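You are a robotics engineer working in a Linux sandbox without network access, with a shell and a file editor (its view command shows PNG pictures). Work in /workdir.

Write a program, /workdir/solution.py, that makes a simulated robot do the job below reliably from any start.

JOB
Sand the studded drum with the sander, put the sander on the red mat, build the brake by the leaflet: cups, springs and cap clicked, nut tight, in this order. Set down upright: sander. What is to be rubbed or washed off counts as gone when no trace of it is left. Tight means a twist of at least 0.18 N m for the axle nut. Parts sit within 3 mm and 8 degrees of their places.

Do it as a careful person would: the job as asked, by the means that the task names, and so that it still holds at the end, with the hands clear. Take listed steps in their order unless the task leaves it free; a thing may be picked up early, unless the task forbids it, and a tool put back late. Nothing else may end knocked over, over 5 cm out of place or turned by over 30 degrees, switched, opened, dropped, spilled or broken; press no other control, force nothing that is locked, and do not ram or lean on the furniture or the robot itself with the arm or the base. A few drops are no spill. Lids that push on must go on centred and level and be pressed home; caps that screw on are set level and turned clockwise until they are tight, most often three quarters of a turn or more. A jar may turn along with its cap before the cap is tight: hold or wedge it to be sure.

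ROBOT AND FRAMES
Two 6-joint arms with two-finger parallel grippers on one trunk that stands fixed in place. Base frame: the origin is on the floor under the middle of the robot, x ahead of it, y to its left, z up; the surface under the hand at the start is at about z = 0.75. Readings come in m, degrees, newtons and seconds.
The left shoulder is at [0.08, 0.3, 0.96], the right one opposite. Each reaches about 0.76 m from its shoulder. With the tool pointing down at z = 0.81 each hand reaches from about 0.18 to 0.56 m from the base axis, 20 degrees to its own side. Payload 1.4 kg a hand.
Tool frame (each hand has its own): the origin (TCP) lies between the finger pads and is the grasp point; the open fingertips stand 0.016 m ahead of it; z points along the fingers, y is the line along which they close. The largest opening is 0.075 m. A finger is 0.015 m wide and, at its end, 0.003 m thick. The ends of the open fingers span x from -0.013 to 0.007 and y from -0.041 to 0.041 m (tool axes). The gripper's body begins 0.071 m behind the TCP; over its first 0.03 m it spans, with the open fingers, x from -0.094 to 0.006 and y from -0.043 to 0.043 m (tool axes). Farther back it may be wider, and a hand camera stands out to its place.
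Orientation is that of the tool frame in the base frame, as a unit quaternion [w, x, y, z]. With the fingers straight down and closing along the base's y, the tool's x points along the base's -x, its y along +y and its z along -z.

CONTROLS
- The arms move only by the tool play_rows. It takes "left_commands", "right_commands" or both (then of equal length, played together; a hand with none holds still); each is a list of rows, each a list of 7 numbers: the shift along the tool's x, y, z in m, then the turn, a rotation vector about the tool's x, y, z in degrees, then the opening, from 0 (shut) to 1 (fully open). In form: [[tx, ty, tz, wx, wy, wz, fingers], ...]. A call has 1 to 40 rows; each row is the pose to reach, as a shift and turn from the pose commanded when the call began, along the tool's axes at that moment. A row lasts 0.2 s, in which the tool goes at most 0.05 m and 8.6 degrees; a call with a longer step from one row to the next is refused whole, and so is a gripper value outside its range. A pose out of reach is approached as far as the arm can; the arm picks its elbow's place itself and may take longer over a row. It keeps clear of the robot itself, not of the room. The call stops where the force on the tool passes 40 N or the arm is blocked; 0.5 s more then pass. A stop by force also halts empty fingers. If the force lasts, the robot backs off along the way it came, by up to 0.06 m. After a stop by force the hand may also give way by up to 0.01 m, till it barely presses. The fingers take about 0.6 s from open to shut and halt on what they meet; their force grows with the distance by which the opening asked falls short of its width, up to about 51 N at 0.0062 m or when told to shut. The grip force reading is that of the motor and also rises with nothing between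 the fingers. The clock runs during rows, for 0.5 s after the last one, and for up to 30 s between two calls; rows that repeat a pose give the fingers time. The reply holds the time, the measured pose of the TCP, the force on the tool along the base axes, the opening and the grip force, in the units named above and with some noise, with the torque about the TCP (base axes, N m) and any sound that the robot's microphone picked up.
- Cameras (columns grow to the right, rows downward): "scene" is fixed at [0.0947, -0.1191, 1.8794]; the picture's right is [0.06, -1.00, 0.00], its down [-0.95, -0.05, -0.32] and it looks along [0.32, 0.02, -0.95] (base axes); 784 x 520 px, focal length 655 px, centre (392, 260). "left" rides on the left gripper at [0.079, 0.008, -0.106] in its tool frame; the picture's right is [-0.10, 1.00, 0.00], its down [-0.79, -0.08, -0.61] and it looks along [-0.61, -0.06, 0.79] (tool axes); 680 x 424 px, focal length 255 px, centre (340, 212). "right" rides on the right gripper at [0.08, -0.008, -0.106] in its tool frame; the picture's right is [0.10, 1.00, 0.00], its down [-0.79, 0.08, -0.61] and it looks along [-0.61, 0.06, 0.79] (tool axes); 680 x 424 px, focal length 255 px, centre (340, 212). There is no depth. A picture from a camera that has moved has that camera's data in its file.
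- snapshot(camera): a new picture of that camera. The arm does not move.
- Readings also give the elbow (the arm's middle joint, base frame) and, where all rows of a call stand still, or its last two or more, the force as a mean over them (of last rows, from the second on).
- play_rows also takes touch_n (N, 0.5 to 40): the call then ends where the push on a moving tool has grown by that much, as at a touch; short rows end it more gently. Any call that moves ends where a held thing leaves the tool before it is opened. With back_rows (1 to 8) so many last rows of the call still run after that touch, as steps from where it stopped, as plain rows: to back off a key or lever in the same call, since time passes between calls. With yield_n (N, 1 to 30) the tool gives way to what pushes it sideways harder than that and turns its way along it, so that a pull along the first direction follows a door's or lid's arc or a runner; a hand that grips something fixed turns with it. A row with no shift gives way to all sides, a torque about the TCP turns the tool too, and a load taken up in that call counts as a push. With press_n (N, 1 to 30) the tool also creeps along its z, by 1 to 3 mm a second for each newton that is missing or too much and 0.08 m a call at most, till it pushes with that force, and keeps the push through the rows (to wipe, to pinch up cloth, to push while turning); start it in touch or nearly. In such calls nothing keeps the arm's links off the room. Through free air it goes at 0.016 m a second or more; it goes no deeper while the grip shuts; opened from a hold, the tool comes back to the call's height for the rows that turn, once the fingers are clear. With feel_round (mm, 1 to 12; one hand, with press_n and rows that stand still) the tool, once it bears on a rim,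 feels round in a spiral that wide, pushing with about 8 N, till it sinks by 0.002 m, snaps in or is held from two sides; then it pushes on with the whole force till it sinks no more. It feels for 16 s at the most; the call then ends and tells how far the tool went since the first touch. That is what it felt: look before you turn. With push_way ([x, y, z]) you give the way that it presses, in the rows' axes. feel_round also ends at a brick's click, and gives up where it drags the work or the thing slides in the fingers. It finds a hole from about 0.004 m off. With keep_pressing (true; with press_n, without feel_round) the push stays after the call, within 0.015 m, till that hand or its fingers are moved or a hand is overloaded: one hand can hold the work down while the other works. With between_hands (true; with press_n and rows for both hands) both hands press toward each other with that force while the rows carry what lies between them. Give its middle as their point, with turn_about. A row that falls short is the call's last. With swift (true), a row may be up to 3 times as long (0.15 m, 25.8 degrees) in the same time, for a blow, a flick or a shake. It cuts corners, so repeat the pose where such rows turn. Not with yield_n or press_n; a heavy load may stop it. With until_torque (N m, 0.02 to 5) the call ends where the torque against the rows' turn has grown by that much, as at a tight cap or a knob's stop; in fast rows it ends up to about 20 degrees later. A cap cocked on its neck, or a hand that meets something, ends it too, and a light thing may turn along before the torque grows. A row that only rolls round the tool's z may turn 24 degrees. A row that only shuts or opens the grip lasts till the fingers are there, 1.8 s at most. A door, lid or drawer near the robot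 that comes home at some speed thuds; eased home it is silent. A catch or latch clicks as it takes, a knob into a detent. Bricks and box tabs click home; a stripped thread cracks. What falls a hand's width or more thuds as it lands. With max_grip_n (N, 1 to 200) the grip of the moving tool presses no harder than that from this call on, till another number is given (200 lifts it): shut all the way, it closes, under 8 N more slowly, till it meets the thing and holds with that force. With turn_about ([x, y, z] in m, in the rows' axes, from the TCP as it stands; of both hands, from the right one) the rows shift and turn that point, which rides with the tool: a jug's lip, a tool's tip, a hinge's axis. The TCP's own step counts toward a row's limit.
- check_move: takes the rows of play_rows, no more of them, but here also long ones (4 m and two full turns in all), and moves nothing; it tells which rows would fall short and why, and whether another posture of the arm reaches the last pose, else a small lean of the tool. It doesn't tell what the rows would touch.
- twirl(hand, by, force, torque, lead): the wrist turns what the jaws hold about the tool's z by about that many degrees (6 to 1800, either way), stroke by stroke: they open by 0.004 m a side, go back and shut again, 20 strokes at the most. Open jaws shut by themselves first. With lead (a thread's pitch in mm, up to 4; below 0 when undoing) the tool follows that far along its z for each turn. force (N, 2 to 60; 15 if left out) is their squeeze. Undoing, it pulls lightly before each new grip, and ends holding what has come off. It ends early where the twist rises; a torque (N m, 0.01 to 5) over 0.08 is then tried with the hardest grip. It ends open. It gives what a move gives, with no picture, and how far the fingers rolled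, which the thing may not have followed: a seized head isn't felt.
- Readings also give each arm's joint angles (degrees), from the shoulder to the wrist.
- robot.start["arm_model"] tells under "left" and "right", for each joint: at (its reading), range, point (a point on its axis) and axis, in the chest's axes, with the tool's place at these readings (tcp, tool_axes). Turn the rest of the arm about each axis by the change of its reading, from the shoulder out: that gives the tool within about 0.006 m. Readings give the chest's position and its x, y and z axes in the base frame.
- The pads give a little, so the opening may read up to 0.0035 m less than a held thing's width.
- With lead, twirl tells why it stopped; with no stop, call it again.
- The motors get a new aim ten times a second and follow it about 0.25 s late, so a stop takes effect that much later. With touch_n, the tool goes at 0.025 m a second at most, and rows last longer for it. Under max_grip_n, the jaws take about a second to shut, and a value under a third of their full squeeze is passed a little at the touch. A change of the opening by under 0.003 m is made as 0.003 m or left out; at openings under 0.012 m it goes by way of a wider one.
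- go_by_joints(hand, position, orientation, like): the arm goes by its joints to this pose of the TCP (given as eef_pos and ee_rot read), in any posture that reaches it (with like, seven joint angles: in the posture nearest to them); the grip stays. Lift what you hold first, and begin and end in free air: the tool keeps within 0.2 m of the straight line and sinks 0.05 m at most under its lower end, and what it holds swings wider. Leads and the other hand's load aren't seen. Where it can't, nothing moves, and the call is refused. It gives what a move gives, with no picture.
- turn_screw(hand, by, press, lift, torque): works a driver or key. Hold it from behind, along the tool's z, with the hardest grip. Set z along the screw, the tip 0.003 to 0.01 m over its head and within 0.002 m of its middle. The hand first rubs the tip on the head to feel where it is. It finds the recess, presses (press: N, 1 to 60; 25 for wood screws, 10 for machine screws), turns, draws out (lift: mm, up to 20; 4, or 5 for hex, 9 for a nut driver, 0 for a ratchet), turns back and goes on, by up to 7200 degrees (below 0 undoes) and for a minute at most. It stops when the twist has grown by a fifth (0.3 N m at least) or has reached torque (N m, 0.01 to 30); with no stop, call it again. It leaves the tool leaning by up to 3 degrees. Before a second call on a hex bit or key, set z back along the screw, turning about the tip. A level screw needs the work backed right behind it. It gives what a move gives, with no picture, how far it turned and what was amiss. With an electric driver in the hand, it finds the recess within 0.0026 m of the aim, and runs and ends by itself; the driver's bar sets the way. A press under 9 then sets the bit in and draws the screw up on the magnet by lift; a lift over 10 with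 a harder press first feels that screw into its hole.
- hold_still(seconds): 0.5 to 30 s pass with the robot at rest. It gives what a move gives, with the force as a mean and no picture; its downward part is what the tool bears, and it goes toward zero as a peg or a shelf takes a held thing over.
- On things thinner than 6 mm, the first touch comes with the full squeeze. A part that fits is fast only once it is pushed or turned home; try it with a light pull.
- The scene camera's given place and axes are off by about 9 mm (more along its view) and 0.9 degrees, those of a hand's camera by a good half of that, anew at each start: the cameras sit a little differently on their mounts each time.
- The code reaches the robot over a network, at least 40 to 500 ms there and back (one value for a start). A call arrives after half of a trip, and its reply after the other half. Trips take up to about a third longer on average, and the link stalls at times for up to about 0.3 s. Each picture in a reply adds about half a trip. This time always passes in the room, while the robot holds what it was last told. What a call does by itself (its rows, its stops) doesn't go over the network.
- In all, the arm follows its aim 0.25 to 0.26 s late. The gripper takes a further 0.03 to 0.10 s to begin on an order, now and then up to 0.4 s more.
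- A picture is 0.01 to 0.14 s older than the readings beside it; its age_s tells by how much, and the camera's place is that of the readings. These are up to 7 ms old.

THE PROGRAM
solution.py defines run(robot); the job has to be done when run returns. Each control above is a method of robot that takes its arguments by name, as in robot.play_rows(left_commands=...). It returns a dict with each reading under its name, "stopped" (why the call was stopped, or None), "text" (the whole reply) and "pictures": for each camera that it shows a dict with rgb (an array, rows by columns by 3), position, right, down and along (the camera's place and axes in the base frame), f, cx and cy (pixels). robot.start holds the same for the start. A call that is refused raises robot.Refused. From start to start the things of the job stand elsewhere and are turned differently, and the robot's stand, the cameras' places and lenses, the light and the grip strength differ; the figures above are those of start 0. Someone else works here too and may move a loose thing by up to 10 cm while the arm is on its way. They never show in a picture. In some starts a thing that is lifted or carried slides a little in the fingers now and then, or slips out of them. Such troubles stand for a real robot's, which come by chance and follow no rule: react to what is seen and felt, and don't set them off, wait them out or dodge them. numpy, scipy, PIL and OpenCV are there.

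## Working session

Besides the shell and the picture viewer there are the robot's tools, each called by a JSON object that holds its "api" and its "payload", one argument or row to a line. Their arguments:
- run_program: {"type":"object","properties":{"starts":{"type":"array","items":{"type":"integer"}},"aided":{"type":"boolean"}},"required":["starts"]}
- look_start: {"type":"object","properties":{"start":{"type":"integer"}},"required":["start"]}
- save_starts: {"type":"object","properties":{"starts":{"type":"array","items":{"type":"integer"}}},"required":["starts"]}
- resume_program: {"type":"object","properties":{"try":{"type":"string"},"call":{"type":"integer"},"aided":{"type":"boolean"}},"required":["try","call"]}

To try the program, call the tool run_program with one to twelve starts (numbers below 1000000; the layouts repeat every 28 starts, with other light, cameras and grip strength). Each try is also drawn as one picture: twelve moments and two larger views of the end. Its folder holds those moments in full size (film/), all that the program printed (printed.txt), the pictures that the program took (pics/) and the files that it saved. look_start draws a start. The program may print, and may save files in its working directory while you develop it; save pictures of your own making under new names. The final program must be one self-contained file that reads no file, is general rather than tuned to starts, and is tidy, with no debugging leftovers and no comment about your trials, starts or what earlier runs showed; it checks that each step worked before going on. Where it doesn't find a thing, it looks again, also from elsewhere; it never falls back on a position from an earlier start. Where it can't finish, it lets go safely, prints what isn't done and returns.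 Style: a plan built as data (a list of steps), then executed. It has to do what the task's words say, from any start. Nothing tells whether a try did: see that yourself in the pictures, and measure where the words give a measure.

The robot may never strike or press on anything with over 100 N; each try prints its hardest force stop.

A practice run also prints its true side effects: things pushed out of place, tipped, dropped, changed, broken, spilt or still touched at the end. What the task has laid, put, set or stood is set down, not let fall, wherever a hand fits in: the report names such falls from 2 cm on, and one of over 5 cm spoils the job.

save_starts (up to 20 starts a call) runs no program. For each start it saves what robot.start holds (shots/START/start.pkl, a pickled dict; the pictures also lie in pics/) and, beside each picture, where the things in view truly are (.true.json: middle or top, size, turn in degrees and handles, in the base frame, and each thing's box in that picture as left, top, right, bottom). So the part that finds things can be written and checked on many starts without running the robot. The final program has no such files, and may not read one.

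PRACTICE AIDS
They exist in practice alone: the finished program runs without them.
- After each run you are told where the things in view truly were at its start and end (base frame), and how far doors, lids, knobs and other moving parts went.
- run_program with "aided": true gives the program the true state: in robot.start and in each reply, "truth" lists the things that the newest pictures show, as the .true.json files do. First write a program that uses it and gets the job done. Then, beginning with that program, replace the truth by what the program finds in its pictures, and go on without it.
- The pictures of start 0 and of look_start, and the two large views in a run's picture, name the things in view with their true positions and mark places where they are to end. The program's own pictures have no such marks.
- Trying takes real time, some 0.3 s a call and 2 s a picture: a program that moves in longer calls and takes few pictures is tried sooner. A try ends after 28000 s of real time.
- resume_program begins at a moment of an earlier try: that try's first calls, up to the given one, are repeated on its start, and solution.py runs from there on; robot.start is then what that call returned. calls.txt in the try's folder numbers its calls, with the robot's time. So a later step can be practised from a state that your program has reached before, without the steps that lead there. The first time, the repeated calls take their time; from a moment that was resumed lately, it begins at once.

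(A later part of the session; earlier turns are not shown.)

{"api": "run_program", "payload": {
  "starts": [6,10,14,21,23,24,25,27],
  "aided": true
}}

```text
start 6: the program ran to its end; ended at 1572 s after 655 calls; force stops 0; side effects: none; picture: runs/061_start6/film.png
truly, at the start (base frame, m): sander middle [0.333, -0.004, 0.768], turned 89.0 degrees; studded drum middle [0.525, -0.188, 0.798], turned 90.0 degrees; red mat top [0.31, -0.22, 0.755], turned -90.0 degrees; wheel cylinder middle [0.454, -0.064, 0.763], turned -2.0 degrees; relined shoe middle [0.428, 0.486, 0.764], turned 91.0 degrees; wheel bearing middle [0.314, 0.484, 0.756], turned -94.0 degrees; relined shoe middle [0.429, 0.392, 0.764], turned -92.0 degrees; wheel bearing middle [0.361, 0.151, 0.756], turned 123.0 degrees; spacer tube middle [0.297, 0.225, 0.772], turned 79.0 degrees; axle washer middle [0.315, 0.085, 0.763], turned -90.0 degrees; hold-down cup middle [0.321, 0.427, 0.756], turned -10.0 degrees; hold-down cup middle [0.418, 0.312, 0.756], turned -56.0 degrees; return spring middle [0.491, 0.283, 0.754], turned 58.0 degrees; return spring middle [0.595, 0.32, 0.762], turned -90.0 degrees; axle nut middle [0.488, 0.001, 0.756], turned -101.0 degrees; dust cap middle [0.564, 0.453, 0.765], turned -28.0 degrees
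truly, at the end (base frame, m): sander middle [0.307, -0.22, 0.773], turned 30.0 degrees; studded drum middle [0.512, -0.18, 0.798], turned 83.0 degrees; red mat top [0.31, -0.22, 0.755], turned -90.0 degrees; wheel cylinder middle [0.551, 0.12, 0.809], turned -90.0 degrees; relined shoe middle [0.495, 0.16, 0.809], turned 90.0 degrees; wheel bearing middle [0.314, 0.484, 0.756], turned -94.0 degrees; relined shoe middle [0.494, 0.081, 0.809], turned -90.0 degrees; wheel bearing middle [0.362, 0.152, 0.756], turned 123.0 degrees; spacer tube middle [0.297, 0.225, 0.772], turned 79.0 degrees; axle washer middle [0.315, 0.085, 0.763], turned -90.0 degrees; hold-down cup middle [0.495, 0.064, 0.817], turned -144.0 degrees; return spring middle [0.532, 0.12, 0.812], turned 88.0 degrees; return spring middle [0.361, 0.16, 0.762], turned 42.0 degrees; axle nut middle [0.488, 0.001, 0.756], turned -101.0 degrees; dust cap middle [0.564, 0.453, 0.765], turned -28.0 degrees; cork-lined disc middle [0.405, -0.57, 0.819], turned 0.0 degrees
set the wheel cylinder in its pocket: the wheel cylinder is not where it should be
click the near spring in: the spring is not where it should be
click the near spring in: the spring is nowhere to be seen
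click the near spring in: the spring is not where it should be
click the near spring in: the spring is nowhere to be seen
click the near spring in: the spring is not where it should be
click the near spring in: the spring is nowhere to be seen
click the near spring in: the spring is not where it should be
click the near spring in: the spring is nowhere to be seen

start 10: the program ran to its end; ended at 1173 s after 508 calls; force stops 13, the hardest at 69 N; side effects: cl disc0 is still touched; cl disc2 is still touched; picture: runs/061_start10/film.png
truly, at the start (base frame, m): sander middle [0.375, -0.229, 0.768], turned -90.0 degrees; studded drum middle [0.531, -0.201, 0.798], turned 92.0 degrees; red mat top [0.31, -0.27, 0.755], turned -90.0 degrees; wheel cylinder middle [0.637, 0.17, 0.763], turned -38.0 degrees; relined shoe middle [0.46, 0.442, 0.764], turned 104.0 degrees; wheel bearing middle [0.288, 0.468, 0.756], turned -126.0 degrees; relined shoe middle [0.332, 0.164, 0.764], turned 49.0 degrees; spacer tube middle [0.368, 0.263, 0.772], turned -107.0 degrees; axle washer middle [0.315, 0.035, 0.763], turned -90.0 degrees; hold-down cup middle [0.379, 0.309, 0.756], turned 110.0 degrees; hold-down cup middle [0.296, 0.309, 0.756], turned -95.0 degrees; return spring middle [0.484, 0.254, 0.754], turned 122.0 degrees; return spring middle [0.601, 0.361, 0.754], turned 169.0 degrees; axle nut middle [0.38, -0.063, 0.756], turned 116.0 degrees; dust cap middle [0.769, 0.292, 0.765], turned -95.0 degrees; cork-lined disc middle [0.405, -0.5, 0.819], turned 0.0 degrees
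truly, at the end (base frame, m): sander middle [0.305, -0.269, 0.773], turned -76.0 degrees; studded drum middle [0.582, -0.244, 0.798], turned 96.0 degrees; red mat top [0.31, -0.27, 0.755], turned -90.0 degrees; wheel cylinder middle [0.551, 0.07, 0.809], turned -90.0 degrees; relined shoe middle [0.46, 0.442, 0.764], turned 104.0 degrees; wheel bearing middle [0.288, 0.468, 0.756], turned -126.0 degrees; relined shoe middle [0.459, -0.446, 0.764], turned -137.0 degrees; wheel bearing middle [0.287, -0.043, 0.756], turned 63.0 degrees; spacer tube middle [0.368, 0.263, 0.772], turned -107.0 degrees; axle washer middle [0.315, 0.035, 0.763], turned -90.0 degrees; hold-down cup middle [0.379, 0.309, 0.756], turned 110.0 degrees; hold-down cup middle [0.296, 0.309, 0.756], turned -95.0 degrees; return spring middle [0.484, 0.254, 0.754], turned 122.0 degrees; return spring middle [0.601, 0.361, 0.754], turned 169.0 degrees; axle nut middle [0.38, -0.063, 0.756], turned 116.0 degrees; dust cap middle [0.769, 0.292, 0.765], turned -95.0 degrees
set the wheel cylinder in its pocket: the wheel cylinder is not where it should be
lay the right shoe on its pins: the right shoe is stuck
lay the right shoe on its pins: the right shoe is not where it should be
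lay the right shoe on its pins: the right shoe is nowhere to be seen
lay the right shoe on its pins: the right shoe is not where it should be
lay the right shoe on its pins: the right shoe is nowhere to be seen
lay the right shoe on its pins: the right shoe is not where it should be
lay the right shoe on its pins: the right shoe is nowhere to be seen
lay the right shoe on its pins: the right shoe is not where it should be

start 14: the program ran to its end; ended at 1258 s after 474 calls; force stops 0; side effects: none; picture: runs/061_start14/film.png
truly, at the start (base frame, m): sander middle [0.456, -0.097, 0.768], turned 5.0 degrees; studded drum middle [0.547, -0.264, 0.798], turned -1.0 degrees; red mat top [0.36, -0.22, 0.755], turned -90.0 degrees; wheel cylinder middle [0.692, 0.442, 0.763], turned 165.0 degrees; relined shoe middle [0.417, 0.466, 0.764], turned 89.0 degrees; wheel bearing middle [0.401, 0.151, 0.756], turned 45.0 degrees; relined shoe middle [0.495, 0.289, 0.764], turned 36.0 degrees; wheel bearing middle [0.371, 0.246, 0.756], turned -60.0 degrees; spacer tube middle [0.523, -0.016, 0.772], turned -170.0 degrees; axle washer middle [0.365, 0.085, 0.763], turned -90.0 degrees; hold-down cup middle [0.408, 0.542, 0.756], turned -49.0 degrees; hold-down cup middle [0.33, 0.371, 0.756], turned 122.0 degrees; return spring middle [0.585, 0.32, 0.762], turned -90.0 degrees; return spring middle [0.645, 0.32, 0.762], turned -90.0 degrees; axle nut middle [0.323, -0.061, 0.756], turned -129.0 degrees; dust cap middle [0.615, 0.424, 0.765], turned 179.0 degrees
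truly, at the end (base frame, m): sander middle [0.456, -0.097, 0.768], turned 5.0 degrees; studded drum middle [0.547, -0.264, 0.798], turned -1.0 degrees; red mat top [0.36, -0.22, 0.755], turned -90.0 degrees; wheel cylinder middle [0.692, 0.442, 0.763], turned 165.0 degrees; relined shoe middle [0.417, 0.466, 0.764], turned 89.0 degrees; wheel bearing middle [0.401, 0.151, 0.756], turned 45.0 degrees; relined shoe middle [0.495, 0.289, 0.764], turned 36.0 degrees; wheel bearing middle [0.371, 0.246, 0.756], turned -60.0 degrees; spacer tube middle [0.523, -0.016, 0.772], turned -170.0 degrees; axle washer middle [0.365, 0.085, 0.763], turned -90.0 degrees; hold-down cup middle [0.408, 0.542, 0.756], turned -49.0 degrees; hold-down cup middle [0.33, 0.371, 0.756], turned 122.0 degrees; return spring middle [0.585, 0.32, 0.762], turned -90.0 degrees; return spring middle [0.645, 0.32, 0.762], turned -90.0 degrees; axle nut middle [0.323, -0.061, 0.756], turned -129.0 degrees; dust cap middle [0.615, 0.424, 0.765], turned 179.0 degrees
find the things: the leaflet is nowhere to be seen
find the things: the leaflet is nowhere to be seen
find the things: the leaflet is nowhere to be seen
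find the things: the leaflet is nowhere to be seen
find the things: the leaflet is nowhere to be seen
find the things: the leaflet is nowhere to be seen
find the things: the leaflet is nowhere to be seen
find the things: the leaflet is nowhere to be seen

start 21: the program ran to its end; ended at 1926 s after 760 calls; force stops 1, the hardest at 40 N; side effects: none; picture: runs/061_start21/film.png
truly, at the start (base frame, m): sander middle [0.34, -0.103, 0.768], turned -138.0 degrees; studded drum middle [0.556, -0.184, 0.798], turned 153.0 degrees; red mat top [0.36, -0.22, 0.755], turned -90.0 degrees; wheel cylinder middle [0.795, 0.331, 0.763], turned -169.0 degrees; relined shoe middle [0.46, 0.465, 0.764], turned 78.0 degrees; wheel bearing middle [0.427, 0.061, 0.756], turned 51.0 degrees; relined shoe middle [0.414, 0.339, 0.764], turned -115.0 degrees; wheel bearing middle [0.313, 0.24, 0.756], turned -166.0 degrees; spacer tube middle [0.331, 0.166, 0.772], turned 156.0 degrees; axle washer middle [0.365, 0.085, 0.763], turned -90.0 degrees; hold-down cup middle [0.312, 0.524, 0.756], turned -43.0 degrees; hold-down cup middle [0.323, 0.433, 0.756], turned -164.0 degrees; return spring middle [0.585, 0.32, 0.762], turned -90.0 degrees; return spring middle [0.778, 0.4, 0.754], turned 5.0 degrees; axle nut middle [0.454, -0.015, 0.756], turned -128.0 degrees; dust cap middle [0.605, 0.508, 0.765], turned 108.0 degrees
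truly, at the end (base frame, m): sander middle [0.356, -0.222, 0.773], turned -77.0 degrees; studded drum middle [0.559, -0.185, 0.798], turned 153.0 degrees; red mat top [0.36, -0.22, 0.755], turned -90.0 degrees; wheel cylinder middle [0.601, 0.12, 0.809], turned 90.0 degrees; relined shoe middle [0.545, 0.16, 0.809], turned 91.0 degrees; wheel bearing middle [0.427, 0.061, 0.756], turned 52.0 degrees; relined shoe middle [0.544, 0.08, 0.809], turned -90.0 degrees; axle washer middle [0.372, 0.082, 0.763], turned -90.0 degrees; hold-down cup middle [0.545, 0.176, 0.817], turned -177.0 degrees; hold-down cup middle [0.545, 0.064, 0.817], turned 113.0 degrees; return spring middle [0.566, 0.119, 0.808], turned -82.0 degrees; return spring middle [0.778, 0.4, 0.754], turned 5.0 degrees; axle nut middle [0.454, -0.015, 0.756], turned -128.0 degrees; dust cap middle [0.605, 0.508, 0.765], turned 108.0 degrees; cork-lined disc middle [0.455, -0.57, 0.819], turned 0.0 degrees; steel disc middle [0.455, -0.6, 0.818], turned 90.0 degrees
set the wheel cylinder in its pocket: the wheel cylinder was out of reach and has been drawn nearer
click the far spring in: the spring is not in its seat
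click the far spring in: the spring is nowhere to be seen
click the far spring in: the spring is not where it should be
click the far spring in: the spring is nowhere to be seen
click the far spring in: the spring is out of reach
click the far spring in: the spring is nowhere to be seen
click the far spring in: the spring is out of reach
click the far spring in: the spring is nowhere to be seen

start 23: the program ran to its end; ended at 1636 s after 687 calls; force stops 0; side effects: none; picture: runs/061_start23/film.png
truly, at the start (base frame, m): sander middle [0.285, -0.061, 0.768], turned 177.0 degrees; studded drum middle [0.497, -0.168, 0.798], turned 108.0 degrees; red mat top [0.31, -0.22, 0.755], turned -90.0 degrees; wheel cylinder middle [0.317, 0.33, 0.763], turned -131.0 degrees; relined shoe middle [0.436, 0.477, 0.764], turned 117.0 degrees; wheel bearing middle [0.335, 0.256, 0.756], turned -63.0 degrees; relined shoe middle [0.42, 0.369, 0.764], turned -90.0 degrees; wheel bearing middle [0.317, 0.184, 0.756], turned -81.0 degrees; spacer tube middle [0.436, -0.005, 0.772], turned 58.0 degrees; axle washer middle [0.315, 0.085, 0.763], turned -90.0 degrees; hold-down cup middle [0.338, 0.47, 0.756], turned -80.0 degrees; hold-down cup middle [0.258, 0.281, 0.756], turned 168.0 degrees; return spring middle [0.513, 0.272, 0.754], turned -142.0 degrees; return spring middle [0.613, 0.195, 0.754], turned -82.0 degrees; axle nut middle [0.316, 0.012, 0.756], turned 39.0 degrees; dust cap middle [0.629, 0.41, 0.765], turned 38.0 degrees
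truly, at the end (base frame, m): sander middle [0.308, -0.219, 0.773], turned 30.0 degrees; studded drum middle [0.509, -0.171, 0.798], turned 105.0 degrees; red mat top [0.31, -0.22, 0.755], turned -90.0 degrees; wheel cylinder middle [0.551, 0.12, 0.809], turned -90.0 degrees; relined shoe middle [0.495, 0.16, 0.809], turned 91.0 degrees; wheel bearing middle [0.335, 0.256, 0.756], turned -63.0 degrees; relined shoe middle [0.495, 0.08, 0.809], turned -91.0 degrees; wheel bearing middle [0.317, 0.184, 0.756], turned -81.0 degrees; spacer tube middle [0.436, -0.005, 0.772], turned 58.0 degrees; axle washer middle [0.315, 0.085, 0.763], turned -90.0 degrees; hold-down cup middle [0.495, 0.176, 0.817], turned 160.0 degrees; hold-down cup middle [0.495, 0.064, 0.817], turned 131.0 degrees; return spring middle [0.513, 0.272, 0.754], turned -142.0 degrees; return spring middle [0.526, 0.121, 0.814], turned 88.0 degrees; axle nut middle [0.316, 0.012, 0.756], turned 39.0 degrees; dust cap middle [0.629, 0.41, 0.765], turned 38.0 degrees
click the far spring in: the spring is not where it should be
click the far spring in: the spring has not clicked
click the far spring in: the spring sits askew
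click the far spring in: the spring is not in its seat
click the far spring in: the spring is nowhere to be seen
click the far spring in: the spring is not where it should be
click the far spring in: the spring is nowhere to be seen
click the far spring in: the spring sits askew

start 24: the program ran to its end; ended at 2260 s after 1501 calls; force stops 0; side effects: br drum is still touched; picture: runs/061_start24/film.png
truly, at the start (base frame, m): sander middle [0.343, -0.138, 0.768], turned -103.0 degrees; studded drum middle [0.55, -0.166, 0.798], turned 51.0 degrees; red mat top [0.36, -0.27, 0.755], turned -90.0 degrees; wheel cylinder middle [0.366, 0.378, 0.763], turned 72.0 degrees; relined shoe middle [0.484, 0.415, 0.764], turned 77.0 degrees; wheel bearing middle [0.345, 0.108, 0.756], turned -36.0 degrees; relined shoe middle [0.422, 0.275, 0.764], turned -97.0 degrees; wheel bearing middle [0.406, 0.184, 0.756], turned 49.0 degrees; spacer tube middle [0.425, 0.061, 0.772], turned -174.0 degrees; axle washer middle [0.365, 0.035, 0.763], turned -90.0 degrees; hold-down cup middle [0.533, 0.488, 0.756], turned -8.0 degrees; hold-down cup middle [0.375, 0.44, 0.756], turned -128.0 degrees; return spring middle [0.653, 0.217, 0.754], turned -140.0 degrees; return spring middle [0.625, 0.376, 0.754], turned -17.0 degrees; axle nut middle [0.384, -0.025, 0.756], turned -144.0 degrees; dust cap middle [0.639, 0.47, 0.765], turned 4.0 degrees
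truly, at the end (base frame, m): sander middle [0.355, -0.271, 0.773], turned -90.0 degrees; studded drum middle [0.515, 0.035, 0.877], turned 26.0 degrees; red mat top [0.36, -0.27, 0.755], turned -90.0 degrees; relined shoe middle [0.544, 0.109, 0.809], turned 90.0 degrees; wheel bearing middle [0.408, 0.183, 0.756], turned 49.0 degrees; axle washer middle [0.365, 0.035, 0.763], turned -90.0 degrees; axle nut middle [0.384, -0.025, 0.756], turned -144.0 degrees; dust cap middle [0.639, 0.47, 0.765], turned 4.0 degrees; brake leaflet middle [0.834, 0.068, 0.883], turned -96.0 degrees
lay the left shoe on its pins: the left shoe is not where it should be
slide the inner bearing down the spindle: the bearing is not where it should be
lower the drum over the shoes: the left arm refused a move: it found no way there; nothing moved
lower the drum over the shoes: the drum is not where it should be
lower the drum over the shoes: the drum is nowhere to be seen
lower the drum over the shoes: the drum is not where it should be
lower the drum over the shoes: the drum is nowhere to be seen
lower the drum over the shoes: the drum is not where it should be
lower the drum over the shoes: the drum is nowhere to be seen
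lower the drum over the shoes: the drum is not where it should be

start 25: the program ran to its end; ended at 1545 s after 701 calls; force stops 0; side effects: none; picture: runs/061_start25/film.png
truly, at the start (base frame, m): sander middle [0.34, -0.028, 0.768], turned -92.0 degrees; studded drum middle [0.517, -0.157, 0.798], turned 177.0 degrees; red mat top [0.36, -0.17, 0.755], turned -90.0 degrees; wheel cylinder middle [0.336, 0.418, 0.763], turned -85.0 degrees; relined shoe middle [0.434, 0.552, 0.764], turned 97.0 degrees; wheel bearing middle [0.403, 0.221, 0.756], turned -68.0 degrees; relined shoe middle [0.421, 0.342, 0.764], turned -179.0 degrees; wheel bearing middle [0.339, 0.305, 0.756], turned -155.0 degrees; spacer tube middle [0.685, 0.248, 0.772], turned -50.0 degrees; axle washer middle [0.365, 0.135, 0.763], turned -90.0 degrees; hold-down cup middle [0.359, 0.473, 0.756], turned 58.0 degrees; hold-down cup middle [0.426, 0.434, 0.756], turned 159.0 degrees; return spring middle [0.548, 0.442, 0.754], turned 15.0 degrees; return spring middle [0.708, 0.381, 0.754], turned -94.0 degrees; axle nut middle [0.426, 0.034, 0.756], turned -78.0 degrees; dust cap middle [0.667, 0.534, 0.765], turned 53.0 degrees
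truly, at the end (base frame, m): sander middle [0.358, -0.17, 0.773], turned -61.0 degrees; studded drum middle [0.531, -0.153, 0.798], turned 178.0 degrees; red mat top [0.36, -0.17, 0.755], turned -90.0 degrees; wheel cylinder middle [0.604, 0.17, 0.811], turned -89.0 degrees; relined shoe middle [0.545, 0.21, 0.809], turned 90.0 degrees; wheel bearing middle [0.405, 0.222, 0.756], turned -68.0 degrees; relined shoe middle [0.544, 0.13, 0.809], turned -91.0 degrees; wheel bearing middle [0.339, 0.305, 0.756], turned -155.0 degrees; spacer tube middle [0.685, 0.248, 0.772], turned -50.0 degrees; axle washer middle [0.365, 0.135, 0.763], turned -90.0 degrees; hold-down cup middle [0.545, 0.226, 0.817], turned -63.0 degrees; hold-down cup middle [0.545, 0.114, 0.817], turned 53.0 degrees; return spring middle [0.548, 0.442, 0.754], turned 15.0 degrees; return spring middle [0.577, 0.17, 0.814], turned -84.0 degrees; axle nut middle [0.426, 0.034, 0.756], turned -78.0 degrees; dust cap middle [0.667, 0.534, 0.765], turned 53.0 degrees
sand the drum: the sander is not where it should be
click the far spring in: the spring was out of reach and has been drawn nearer
click the far spring in: the spring was out of reach and has been drawn nearer
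click the far spring in: the spring was out of reach and has been drawn nearer
click the far spring in: the spring sits askew
click the far spring in: the spring is not where it should be
click the far spring in: the spring is nowhere to be seen
click the far spring in: the spring is not where it should be
click the far spring in: the spring is nowhere to be seen

start 27: the program ran to its end; ended at 1906 s after 1140 calls; force stops 0; side effects: none; picture: runs/061_start27/film.png
truly, at the start (base frame, m): sander middle [0.392, -0.074, 0.768], turned 44.0 degrees; studded drum middle [0.579, -0.204, 0.798], turned -42.0 degrees; red mat top [0.41, -0.22, 0.755], turned -90.0 degrees; wheel cylinder middle [0.405, 0.217, 0.763], turned 103.0 degrees; relined shoe middle [0.468, 0.487, 0.764], turned 94.0 degrees; wheel bearing middle [0.356, 0.509, 0.756], turned 106.0 degrees; relined shoe middle [0.484, 0.395, 0.764], turned -92.0 degrees; wheel bearing middle [0.437, 0.009, 0.756], turned 73.0 degrees; spacer tube middle [0.634, -0.003, 0.772], turned 22.0 degrees; axle washer middle [0.415, 0.085, 0.763], turned -90.0 degrees; hold-down cup middle [0.445, 0.307, 0.756], turned -9.0 degrees; hold-down cup middle [0.407, 0.293, 0.756], turned 12.0 degrees; return spring middle [0.497, 0.23, 0.754], turned -106.0 degrees; return spring middle [0.705, 0.288, 0.754], turned 70.0 degrees; axle nut middle [0.368, 0.041, 0.756], turned 58.0 degrees; dust cap middle [0.616, 0.403, 0.765], turned 104.0 degrees
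truly, at the end (base frame, m): sander middle [0.404, -0.222, 0.773], turned 103.0 degrees; studded drum middle [0.595, 0.12, 0.841], turned -41.0 degrees; red mat top [0.41, -0.22, 0.755], turned -90.0 degrees; dust cap middle [0.595, 0.12, 0.898], turned 73.0 degrees; cork-lined disc middle [0.505, -0.57, 0.819], turned 0.0 degrees; steel disc middle [0.505, -0.6, 0.818], turned 90.0 degrees; cork-lined disc middle [0.505, -0.54, 0.819], turned 0.0 degrees; steel disc middle [0.505, -0.63, 0.818], turned 90.0 degrees; cork-lined disc middle [0.505, -0.51, 0.819], turned 0.0 degrees; steel disc middle [0.505, -0.66, 0.818], turned 90.0 degrees; cork-lined disc middle [0.505, -0.48, 0.819], turned 0.0 degrees; steel disc middle [0.505, -0.69, 0.818], turned -90.0 degrees; cork-lined disc middle [0.505, -0.45, 0.819], turned 0.0 degrees
click the near spring in: the spring was out of reach and has been drawn nearer
click the near spring in: the spring was out of reach and has been drawn nearer
click the near spring in: the spring was out of reach and has been drawn nearer
press the outer bearing into the hub: the bearing is out of reach
tighten the nut: the nut is not in the hand
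```

```bash
cd /workdir; for s in 6 10 14 21 23 24 25 27; do echo "== $s"; grep -h "FAILED\|END" runs/061_start$s/log.txt | sed -E 's/fit:[0-9]+ insert:[0-9]+//; s/:[0-9]+//g; s/is not where it should be/LOST/' | cut -c1-135 | awk '!/nowhere/ || n++<1' | head -5; done; tmp/lg 061_14 0 70 "seek" | head -4
```

```text
== 6
[166] FAILED set the wheel cylinder in its pocket the wheel cylinder LOST  run enter approach travel move follow play check_hold
[438] FAILED click the near spring in the spring LOST  fetch take go follow play check_hold
[493] FAILED click the near spring in the spring is nowhere to be seen seek
[495] FAILED click the near spring in the spring LOST  fetch take grip close_on
[549] FAILED click the near spring in the spring LOST  fetch take grip close_on
== 10
[195] FAILED set the wheel cylinder in its pocket the wheel cylinder LOST  fetch take go follow play check_hold
[330] FAILED lay the right shoe on its pins the right shoe is stuck  run slide
[344] FAILED lay the right shoe on its pins the right shoe LOST put_aside set_down
[396] FAILED lay the right shoe on its pins the right shoe is nowhere to be seen seek
[398] FAILED lay the right shoe on its pins the right shoe LOST  fetch take grip close_on
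== 14
[61] FAILED find the things the leaflet is nowhere to be seen survey seek
== 21
[181] FAILED set the wheel cylinder in its pocket the wheel cylinder was out of reach and has been drawn nearer  fetch tug
[538] FAILED click the far spring in the spring is not in its seat fit check_seat
[590] FAILED click the far spring in the spring is nowhere to be seen seek
[606] FAILED click the far spring in the spring LOST  fetch take grip
[660] FAILED click the far spring in the spring is out of reach  fetch tug best_hold
== 23
[285] FAILED click the far spring in the spring LOST  fetch take grip
[394] FAILED click the far spring in the spring has not clicked fit
[443] FAILED click the far spring in the spring sits askew fit check_seat
[480] FAILED click the far spring in the spring is not in its seat fit check_seat
[533] FAILED click the far spring in the spring is nowhere to be seen seek
== 24
[214] FAILED lay the left shoe on its pins the left shoe LOST  fetch take go follow play check_hold
[569] FAILED slide the inner bearing down the spindle the bearing LOST  run enter approach travel move follow play check_hold
[1332] FAILED lower the drum over the shoes the left arm refused a move: it found no way there; nothing moved fit_drum run withdraw go 
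[1339] FAILED lower the drum over the shoes the drum LOST fit_drum bring_drum_near slide_drum grip close_on
[1391] FAILED lower the drum over the shoes the drum is nowhere to be seen seek
== 25
[80] FAILED sand the drum the sander LOST sand_drum rusty_ones travel move follow play check_hold
[368] FAILED click the far spring in the spring was out of reach and has been drawn nearer  fetch tug
[387] FAILED click the far spring in the spring was out of reach and has been drawn nearer  fetch tug
[432] FAILED click the far spring in the spring was out of reach and has been drawn nearer  fetch tug
[562] FAILED click the far spring in the spring sits askew fit check_seat
== 27
[388] FAILED click the near spring in the spring was out of reach and has been drawn nearer  fetch tug
[406] FAILED click the near spring in the spring was out of reach and has been drawn nearer  fetch tug
[423] FAILED click the near spring in the spring was out of reach and has been drawn nearer  fetch tug
[785] FAILED press the outer bearing into the hub the bearing is out of reach  fetch tug best_hold
[919] FAILED tighten the nut the nut is not in the hand tighten_nut tighten
[43] seek 0 leaflet 1.00 [274 -51 -0.] [(0.47,0.26),(0.34,0.24),(0.3,0.17)]
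[49] seek 1 leaflet 1.04 [243.9 -43.5 -0.1] [(0.5,0.27),(0.33,0.26)]
[55] seek 2 leaflet 1.13 [259.5 -56.2 -0 ] [(0.51,0.31),(0.34,0.25)]
[61] seek 3 leaflet 1.14 [254.7 -60 -0 ] [(0.52,0.31),(0.34,0.25)]
```

```bash
cd /workdir; a=$(grep "STEP 8" runs/061_start21/log.txt | grep -o '^\[[0-9]*' | tr -d '['); tmp/lg 061_21 $a 538 "took|route|sink|bear |on |sits|HEARD|down|choose" 128 | awk '!/route/ || n++<6'; echo; tmp/lg 061_23 286 400 "took|sink|bear |on |sits|HEARD|down|choose" 128
```

```text
[406] route spring 6.1 121 l716@[582 317 17]:2.4 l716@[416 62 17]:0.3 l705@[416 62 17]:0.4 l705@[577 117 68]:0.9
[415] took spring left off [0.7 -1.2 1.2 0.2 -0 0.1] opening 8.4 [-2.2 -1.2 -0.3]
[417] route spring 3.7 69 l1@[584 316 51]:0.0 l1@[416 62 17]:0.3 l705@[416 62 17]:0.4 l705@[577 117 68]:0.9
[425] down [4.4 -1.4 7.3] [-2.1 0.5 10.6]
[429] route spring 5.7 239 l44@[427 60 17]:2.4 l44@[416 62 17]:-0.1 l705@[416 62 17]:0.4 l705@[577 117 68]:0.9
[438] took spring left off [0.5 0.6 -0.9 -0.1 -0.1 0 ] opening 9.7 [0 -0.6 -0.1]
[440] route spring 3.3 32 l1@[427 58 51]:0.0 l1@[416 62 17]:-0.1 l705@[416 62 17]:0.4 l705@[577 117 68]:0.9
[447] down [2.3 -3.2 4.5] [-2.8 -0.3 7.9]
[451] route spring 1.5 32 l705@[410 53 17]:0.6 l705@[577 117 68]:0.9
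[463] took spring left off [-0.8 0.5 -0.5 -0 -0.2 -0.1] opening 8.6 [0.5 -0.2 0.6]
[465] route spring 1.0 1 l1@[410 53 50]:0.0 l1@[577 117 68]:1.0
[476] sink [0 0.] 3.0 [-1.6 0.6 -6.4] [0.3 1.1 0.1] [0.3 -1 5.1] T[584,121,64]/-90/124 
[480] sits True [1.7 -3 7.9] T[587,120,65]/-91/141
[480] choose 5.8 right 123.6
[488] on [-0.2 -1.4 2.3]
[489] bear 14 [0 -1 0.6] [-11.1 0.4 -16.8]
[490] bear 20 [-3 -0.8 4.3] [-8.4 2.5 -17.9]
[491] bear 25 stopped in row 7 (right hand): the arm was blocked (hand on [-5.2 -2.6 0.6] [-6.1 4.8 -11.7]
[495] sits True [0.7 1.3 1.8] T[582,120,65]/-88/161
[495] choose 4.5 left 132.0
[508] on [-2 0.2 -2.5]
[509] bear 14 [-0.6 0.6 5.7] [0.4 -2.1 -2.2]
[510] bear 20 [1.9 0.2 4.4] [0.8 -2.8 -0.9]
[511] bear 25 [-6.6 0.1 2.7] [0.8 -0.6 -2 ]
[512] bear 30 [-5.4 0.1 -0.4] [-0 -1.5 -0.9]
[515] sits True [1.3 -5.1 3.9] T[583,120,64]/-87/157
[515] choose 5.7 left 126.0
[525] on [-6 -6.5 -11.7]
[526] bear 14 [-2.1 -1.1 1.6] [-0.7 3.8 -5.1]
[527] bear 20 [-2.3 -0.5 4.7] [-2.1 -0.9 -5.5]
[528] bear 25 [-2.3 1 5.3] [-1.8 -0.6 -5.6]
[529] bear 30 [3.2 -0.5 6.3] [-1.6 -0.9 -5.4]
[532] sits False [0 -0 0.] T[565,118,58]/-81/172
[534] sits 0 [0 -0 0.] T[565,118,58]/-81/172
[536] sits 0 [0 -0 0.] T[565,118,58]/-81/172
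[538] sits 0 [0 -0 0.] T[565,118,58]/-81/172

[304] took spring left off [0.1 1.8 -0.5 -0.2 0 0.4] opening 8.3 [-1.2 0.8 6.2]
[311] down [0.4 -1.6 1.5] [-0.4 0.3 7.4]
[326] took spring right off [0.5 -1.6 0.2 0.2 -0 -0 ] opening 8.4 [-0.4 -1.1 0.5]
[334] sink [0 0.] 3.0 [0.5 0.6 1.6] [0.5 -0.1 0.1] [-0.3 0.3 7.1] T[529,120,66]/89/60 
[338] sits True [0.6 -5.4 2.6] T[531,121,65]/94/155
[338] choose 4.8 left 144.2
[349] on [0.7 1 3.2]
[350] bear 14 [3.9 -0.1 4.1] [-0 -0.1 0.4]
[351] bear 20 [2.9 -0.8 0.6] [0.1 0.4 0.8]
[352] bear 25 [-3.8 0.4 2.2] [-1.3 -2 -0.6]
[353] bear 30 [3.1 -0.1 2.5] [-0.7 -1.7 0.3]
[356] sits True [1.3 -2.9 7.5] T[529,121,65]/95/160
[356] choose 4.4 right 132.0
[366] on [-2.6 1.7 -0.9]
[367] bear 14 [1.3 -1.2 5.1] [-0.7 1 -0.5]
[368] bear 20 [-1.8 -2.4 4.1] [-0.7 1.8 -0.5]
[369] bear 25 [3.8 1.9 3.6] [-0.6 1.6 2 ]
[370] bear 30 stopped in row 6 (right hand): the arm was blocked (hand on [-6.7 -3.9 1.3] [0.1 5.9 7.9]
[374] sits False [0 0 0.] T[527,122,64]/95/151
[376] sits 1 [4.5 -4.1 2.8] T[527,122,64]/95/151
[378] sits 2 [2.6 -6.5 2.3] T[527,122,64]/95/151
[380] sits 3 [2.6 -6.6 3.9] T[527,122,64]/95/151
[380] choose 4.9 right 126.0
[386] on [-0.2 -0 3.8]
[387] bear 14 [-3.2 -3.1 6.1] [-2.7 2 -1.3]
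[388] bear 20 [-3.1 -1.4 3 ] [-0.2 -1.3 -1 ]
[389] bear 25 [-0.3 -1.3 1.9] [-2.7 1.6 0.5]
[390] bear 30 stopped in row 7 (right hand): the arm was blocked; the comm [-3.6 -2 -0.1] [-0.8 5.2 6.6]
[394] sits True [2.4 -3 0.4] T[527,120,64]/95/157
[397] sits True [2.4 -3 0.4] T[527,120,64]/95/157
[397] choose 3.9 left 144.2
```

```bash
cd /workdir; wc -l src/*.py; ls tmp | head -100; ls runs | tail -20; df -h . | tail -1
```

```text
   125 src/a_base.py
   138 src/b_shape.py
   144 src/c_fit.py
    71 src/d_kin.py
    41 src/dev0.py
    25 src/dev1.py
   139 src/e_belief.py
    65 src/f_parts.py
   292 src/g_hand.py
   158 src/h_room.py
   131 src/i_kinds.py
   127 src/j_cell.py
   146 src/k_route.py
   311 src/l_moves.py
   104 src/m_sand.py
   265 src/n_drum.py
    79 src/o_nut.py
   164 src/p_find.py
   164 src/q_survey.py
   234 src/r_job.py
  2923 total
PAR.pkl
V.pkl
a.py
acc_left.png
acc_right.png
b
ba.py
blk.py
blk.txt
build.sh
cal.pkl
calfit.py
crops.py
dry.py
dry2.py
dryA.txt
dryB.txt
e
ed.py
feas.py
feas2.py
fing.pkl
fing.py
fitp.py
fr.py
harness.py
j4.py
joint.py
joint2.py
joint3.py
last.sh
lay.py
leaflets.json
lg
lg.sh
lg2.sh
m1.png
m2.png
models.py
mont.py
o1
o1.txt
o2
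o2.txt
off.py
old_k_moves.py
ov.py
paints.pkl
par.py
parts.py
pl_inl.py
plate.pkl
plate.py
reach.py
reach2.py
rect.py
redo.py
rep.py
replay.py
run1.py
run10.py
run11.py
run12.py
run13.py
run14.py
run15.py
run16.py
run17.py
run2.py
run3.py
run4.py
run5.py
run6.py
run7.py
run8.py
run9.py
sets.py
stops.py
sv.py
t1.py
t2.py
tf.py
tools.py
tp.py
tr.py
two.py
two2.py
v1.py
v2.py
v3.py
v4.py
v5.py
vw.py
w1.txt
w2.txt
why.py
why2.py
059_start0
059_start23
059_start24
059_start5
060_start1
060_start16
060_start2
060_start23
060_start24
060_start4
060_start5
060_start7
061_start10
061_start14
061_start21
061_start23
061_start24
061_start25
061_start27
061_start6
/dev/vda        252G  7.3G   74G   9% /
```

```bash
cd /workdir; cat src/l_moves.py
```

```text
# ---------------------------------------------------------------------------------------------
# Taking, setting down, fitting and pressing.
# ---------------------------------------------------------------------------------------------

GRIP_POINT = np.array([0.0, 0.0, 11.0])
RESTING = np.array([2.0, 2.0, 0.3, 0.1, 0.1, 3.0])
SPRING_REACH = 612.0   # farther from the shoulder, the arm is too unsteady to lift a spring


def distance_from(hand, thing):
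    return np.hypot(*(thing.pose[:3, 3] - shoulder(hand.side))[:2])


def close_on(cell, thing, hand, grasp, source):
    """Brings the jaws round a thing, which counts as lying at a pose, and shuts them; gives how far off they are."""
    thing.base = thing.base @ inv(thing.pose) @ source
    jaws = min(grasp.width + thing.kind.spare, FULL_OPENING)

    def at(back):
        return backed(thing.pose @ grasp.pose, back)

    cell.travel(hand, cell.room(hand).clear_of(at(0), 50), min(jaws + 20, FULL_OPENING))
    if not cell.look(hand, [thing], 24):
        raise Lost(thing)
    hand.go(at(24), 12, jaws)
    if not cell.look(hand, [thing], 8):
        raise Lost(thing)
    hand.settle(at(22), GRIP_POINT, (2.0, 4), 3)
    hand.go(at(0), 6)
    hand.settle(at(0), GRIP_POINT, (1.8, 1.2))
    if finger_height(at(0), jaws) < (3.2 if thing.kind is SPRING else 2):
        hand.bears, hand.push = GRIP_POINT, -3 * UP
        hand.follow([hand.joints_for(shift(z=-2) @ at(0))] * 2)
    hand.play([hand.aim], 0)
    hand.push = np.zeros(3)
    LOG("took", thing.kind.name, hand.side, "off", pose_step(inv(hand.pose) @ at(0)), "opening", hand.opening, hand.force)
    return pose_step(inv(hand.pose) @ at(0))


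def grip(cell, thing, leg):
    hand, grasp = leg.hand, leg.grasp
    off = close_on(cell, thing, hand, grasp, leg.source)
    if not -5 < hand.opening - grasp.width < 3:
        hand.play([hand.aim], grasp.width + thing.kind.spare)
        raise Lost(thing)
    hand.held, hand.grasp = thing, grasp
    pivot = shift(*GRIP_POINT) @ ry(angle_of(*(way_back(hand.pose) @ hand.pose[:3, :3])[[2, 0]]))
    thing.put(step_pose(off * [1, 0, 1, 0, 1, 0]) @ inv(grasp.pose), [1.5, 0.6, 1.5, 3.0, 3.0, 1.5], hand, pivot)


def tug(cell, thing):
    """Pinches what the fingertips can reach of a far thing, and draws it nearer along the bench."""
    hand, grasp, source = best_hold(cell, thing, thing.kind.tugs, thing.kind.spare)
    close_on(cell, thing, hand, grasp, source)
    room, points = cell.room(hand, [thing]), np.r_[apply(thing.pose, thing.kind.points[::10]), apply(hand.pose, finger_points(30))]
    inward = heading(shoulder(hand.side) - thing.pose[:3, 3])
    ways = [(rz(inward + aside) @ shift(length))[:3, 3] for aside in (0, -20, 20, -40, 40) for length in (55, 40, 25)]
    way = max(ways, key=lambda way: 5 * room.gap(points + np.linspace(way / 3, way, 4)[:, None], far=12).min()
              + (way @ rz(inward)[:3, 0]) - 100 * np.isnan(room.joints(shift(*way) @ hand.pose)).any())
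    LOG("tug", way)
    hand.go(shift(*way) @ hand.pose, 6)
    let_go(hand, thing.kind.spare + 10)
    thing.put(shift(*way) @ thing.pose, RESTING)
    raise Lost(thing, "was out of reach and has been drawn nearer")


def take(cell, thing, leg):
    hand = leg.hand
    grip(cell, thing, leg)
    hand.weight, hand.bears = thing.kind.weight, apply(thing.base, thing.kind.middle)
    hand.go(cell.room(hand).raised(hand.pose, hand.pose[2, 3] + 35), 12)
    cell.look(hand, [thing])


def let_go(hand, spare):
    hand.weight, hand.held = 0.0, None
    hand.relax()
    hand.play([hand.aim], hand.opening + spare)


def tool_for(hand, pose):
    """The pose of the tool at which what it holds is at a pose."""
    return pose @ inv(hand.held.pose) @ hand.pose


def set_down(cell, hand, pose):
    thing = hand.held
    cell.travel(hand, tool_for(hand, shift(z=25) @ pose))
    cell.look(hand, [thing])
    hand.go(tool_for(hand, shift(z=5) @ pose), 8)
    hand.settle(tool_for(hand, shift(z=4) @ pose), GRIP_POINT, (2, 2), 3)
    hand.push = -1.5 * UP
    hand.go(tool_for(hand, shift(z=-1) @ pose), 3)
    miss = (thing.pose - pose)[:3, 3]
    LOG("down", miss, hand.force)
    let_go(hand, thing.kind.spare)
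    thing.put(shift(*miss[:2]) @ pose, RESTING)
    cell.back_off(hand, 35)
    if not cell.look(hand, [thing], 16):
        raise Lost(thing)


def fetch(cell, thing, goals, rise=0.0):
    """Takes a thing so that it can be brought to one of some poses; gives that last leg."""
    if thing.kind is SPRING and not thing.holder and min(distance_from(hand, thing) for hand in cell.hands) > SPRING_REACH:
        tug(cell, thing)
    for count in range(10):
        leg = route(cell, thing, goals, rise, max(4.5 - 0.7 * count, 0.5))
        if not leg and thing.holder in cell.hands:
            break
        elif not leg:
            tug(cell, thing)
        elif leg.hand.held is not thing:
            take(cell, thing, leg)
        elif leg.final:
            return leg
        else:
            set_down(cell, leg.hand, leg.target)
    raise Failed(f"no good hold on the {thing.kind.name}")


def put_aside(cell, thing, allowed=lambda spot: True):
    """Sets a thing down on an open part of the bench."""
    spots = [spot for spot, _ in bench_spots(cell, thing, allowed)]
    if not spots:
        raise Failed(f"there is no room for the {thing.kind.name}")
    leg = fetch(cell, thing, (np.array(spots)[:, None] @ thing.kind.turns[::len(thing.kind.turns) // 12 + 1]).reshape(-1, 4, 4))
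    set_down(cell, leg.hand, leg.target)


@dataclass(eq=False)
class Seat:
    """Where a part belongs, in the plate's frame."""
    kind: Kind
    poses: np.ndarray
    entry: float          # how far above that it meets its mate
    clear: float = 20.0   # from how much higher it has to come straight down
    point: tuple = (0, 0, 0)   # the point of it that is steered
    slack: float = 2.3    # how far above it may stop
    forces: tuple = ()    # with which it is pressed home
    clicks: bool = False
    spare: float = 5.0    # how far the jaws open to let it go


class Insertion:
    """Lowers a held thing to a depth above a pose on the plate."""

    def __init__(self, cell, thing, seat, goal, depth=0.0):
        self.cell, self.thing, self.hand, self.seat, self.goal, self.depth = cell, thing, thing.holder, seat, goal, depth
        self.point = apply(goal, seat.point)

    def at(self, height, aside=(0, 0), tilt=(0, 0)):
        moved = shift(*self.point + [*aside, height]) @ turn([*tilt, 0]) @ shift(*-self.point)
        return tool_for(self.hand, self.cell.plate.pose @ moved @ self.goal)

    @property
    def off(self):
        return apply(inv(self.cell.plate.pose) @ self.thing.pose, self.seat.point) - self.point

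    @property
    def down(self):
        return self.off[2] < self.depth + self.seat.slack

    def look(self):
        self.cell.look(self.hand, [*self.cell.marks, self.thing])

    def hover(self, height, aside, tolerance, tries):
        point = apply(inv(self.hand.pose) @ self.thing.pose, self.seat.point)
        self.hand.settle(self.at(height, aside), point, tolerance, tries)

    def sink(self, aside, force=3.0, step=8.0):
        """Goes down by a short stretch; a hard push is let up again at once. Tells how far it got."""
        hand, before, aims = self.hand, self.off[2], []
        hand.bears = apply(inv(hand.pose) @ self.thing.pose, self.thing.kind.middle)
        strengths = (force, force, force, 3, 3) if force > 3 else (3,) * 4 if hand.push.any() else (0, 0, 1.5, 3, 3)
        for share, strength in zip((0.4, 0.75, 1, 1, 1), strengths):
            hand.push = -strength * UP
            aims += hand.lead([hand.joints_for(self.at(max(before - share * step, self.depth - 2 - 2 * bool(self.depth)), aside))])
        trouble = hand.play(aims, swift=force > 3)
        LOG("sink", np.array(aside), force, self.off, pose_step(inv(self.cell.plate.pose) @ self.thing.pose @ inv(self.goal))[3:], hand.force, TT(self.thing), (trouble or "")[:40])
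        return before - self.off[2]

    def approach(self):
        """Comes over the entry; gives the doubt that is left about its place, which is widest along the line of sight."""
        height = self.seat.entry + self.seat.clear
        self.cell.travel(self.hand, self.at(height))
        self.look()
        self.hand.go(self.at(height - 4), 8)
        self.hover(height - 8, (0, 0), (2, 4), 3)
        sight = unit((inv(self.cell.plate.pose) @ self.hand.eye)[:2, 3] - self.point[:2])
        return np.array([sight / 2.0, [sight[1] / 1.1, -sight[0] / 1.1]])

    def rise(self, height, aside):
        self.hand.push = np.zeros(3)
        self.hand.go(self.at(height, aside), 8)

    def tap(self, aside, look):
        """Comes down till something stops it, or it is well in."""
        entry = self.seat.entry
        self.rise(entry + 5, aside)
        if look:
            self.look()
        self.hover(entry + 3.5, aside, (0.8, 2.5), 4)
        while self.sink(aside) > 2 and self.off[2] > max(entry - 4, self.depth + 2):
            pass

    def enter(self):
        """Taps about the entry, at the likeliest places first, till the thing goes in."""
        asides = np.mgrid[-6:6.1:0.5, -6:6.1:0.5].reshape(2, -1).T
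        chances = np.exp(-0.5 * np.square(asides @ self.approach().T).sum(1))
        went_in = self.gauge() if self.seat.entry < self.depth + 6 and self.depth else self.is_in
        for attempt in range(24):
            self.tap(asides[chances.argmax()], attempt % 4 == 0)
            if went_in():
                return
            chances *= 1 - 0.7 * np.exp(-np.square(asides - self.off[:2]).sum(1) / 1.2)
        raise Failed(f"the {self.thing.kind.name} does not go in")

    def is_in(self):
        return self.down or self.off[2] < self.seat.entry - 4

    def gauge(self):
        """Where the fingers stop the thing just inside: a test that compares each tap with some that have missed."""
        hand, point = self.hand, apply(inv(self.hand.pose) @ self.thing.pose, self.seat.point)
        misses = []

        def went_in():
            level = apply(forward(hand.side, hand.joints), point)[2]
            LOG("level", level, np.array(misses))
            if misses and level < np.median(misses) - 1.5 and self.off[2] < self.seat.entry:
                return True
            misses.extend([level] * int(self.off[2] < self.seat.entry + 2.5))
            return False

        self.tap(-4 * unit(self.point[:2] + [0.1, 0]), True)
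        went_in()
        return went_in

    def slide(self):
        """Follows the mate down, pushing as hard as the fit asks."""
        force, moved_at = 3.0, 3.0
        while force < 36:
            gain = self.sink(self.off[:2] * 0.6, force, 12.0)
            if gain > 1.5:
                moved_at = force
            if gain < 5:
                if self.off[2] < self.depth + 7 and gain <= 1.5 and force > moved_at:
                    self.look()
                    if self.down:
                        return
                force += 3
        raise Failed(f"the {self.thing.kind.name} is stuck")

    def run(self):
        try:
            self.enter()
            if not self.down:
                self.slide()
        except (Lost, NoWay):
            raise
        except Failed:
            self.withdraw()
            raise

    def withdraw(self):
        self.rise(self.seat.entry + self.seat.clear, self.off[:2])


def stiff_way(side, joints, point, most=10.0):
    """The way to push down on a point: leaning towards the line from the wrist, which would give way otherwise."""
    line = point - link_poses(side, joints)[3][:3, 3]
    slant = np.radians(min(angle_of(-line[2], np.hypot(*line[:2])), most))
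    return unit(line * [1, 1, 0]) * np.sin(slant) - UP * np.cos(slant)


def bear_down(hand, forces):
    """Pushes down and lets up again, ever harder, till something clicks."""
    start, clicks = hand.pose, hand.clicks
    way = stiff_way(hand.side, hand.joints, apply(forward(hand.side, hand.joints), hand.bears))
    for force in forces:
        sunk = min(apply(hand.pose, hand.bears)[2] - apply(start, hand.bears)[2], 0)
        joints, aims = hand.joints_for(shift(z=sunk) @ start), []
        for strength in (6, 6, force, force, force, force, 3):
            hand.push = strength * way
            aims += hand.lead([joints])
        trouble = hand.play(aims, swift=True)
        LOG("bear", force, (trouble or "")[:60], hand.force, apply(hand.pose, hand.bears) - apply(start, hand.bears))
        if hand.clicks > clicks or trouble:
            break
    hand.relax()


def press(cell, thing, forces):
    """Presses a thing home with the fingertips of a hand, and gives that hand."""
    hand, touch, source = best_hold(cell, thing, thing.kind.touches, 0)
    turned = inv(thing.pose) @ source

    def at(height):
        return shift(z=height) @ thing.pose @ turned @ touch.pose

    cell.travel(hand, at(20), touch.width)
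    cell.look(hand, [*cell.marks, thing])
    hand.go(at(5), 8)
    cell.look(hand, [*cell.marks, thing])
    hand.settle(at(4), TIP_EDGE, (0.9, 2))
    hand.bears, hand.push = TIP_EDGE, -2.5 * UP
    hand.follow([hand.joints_for(at(height)) for height in (2, 0, -1, -1)])
    LOG("on", apply(inv(thing.pose) @ hand.pose, TIP_EDGE))
    bear_down(hand, forces)
    cell.back_off(hand, 35)
    return hand
```

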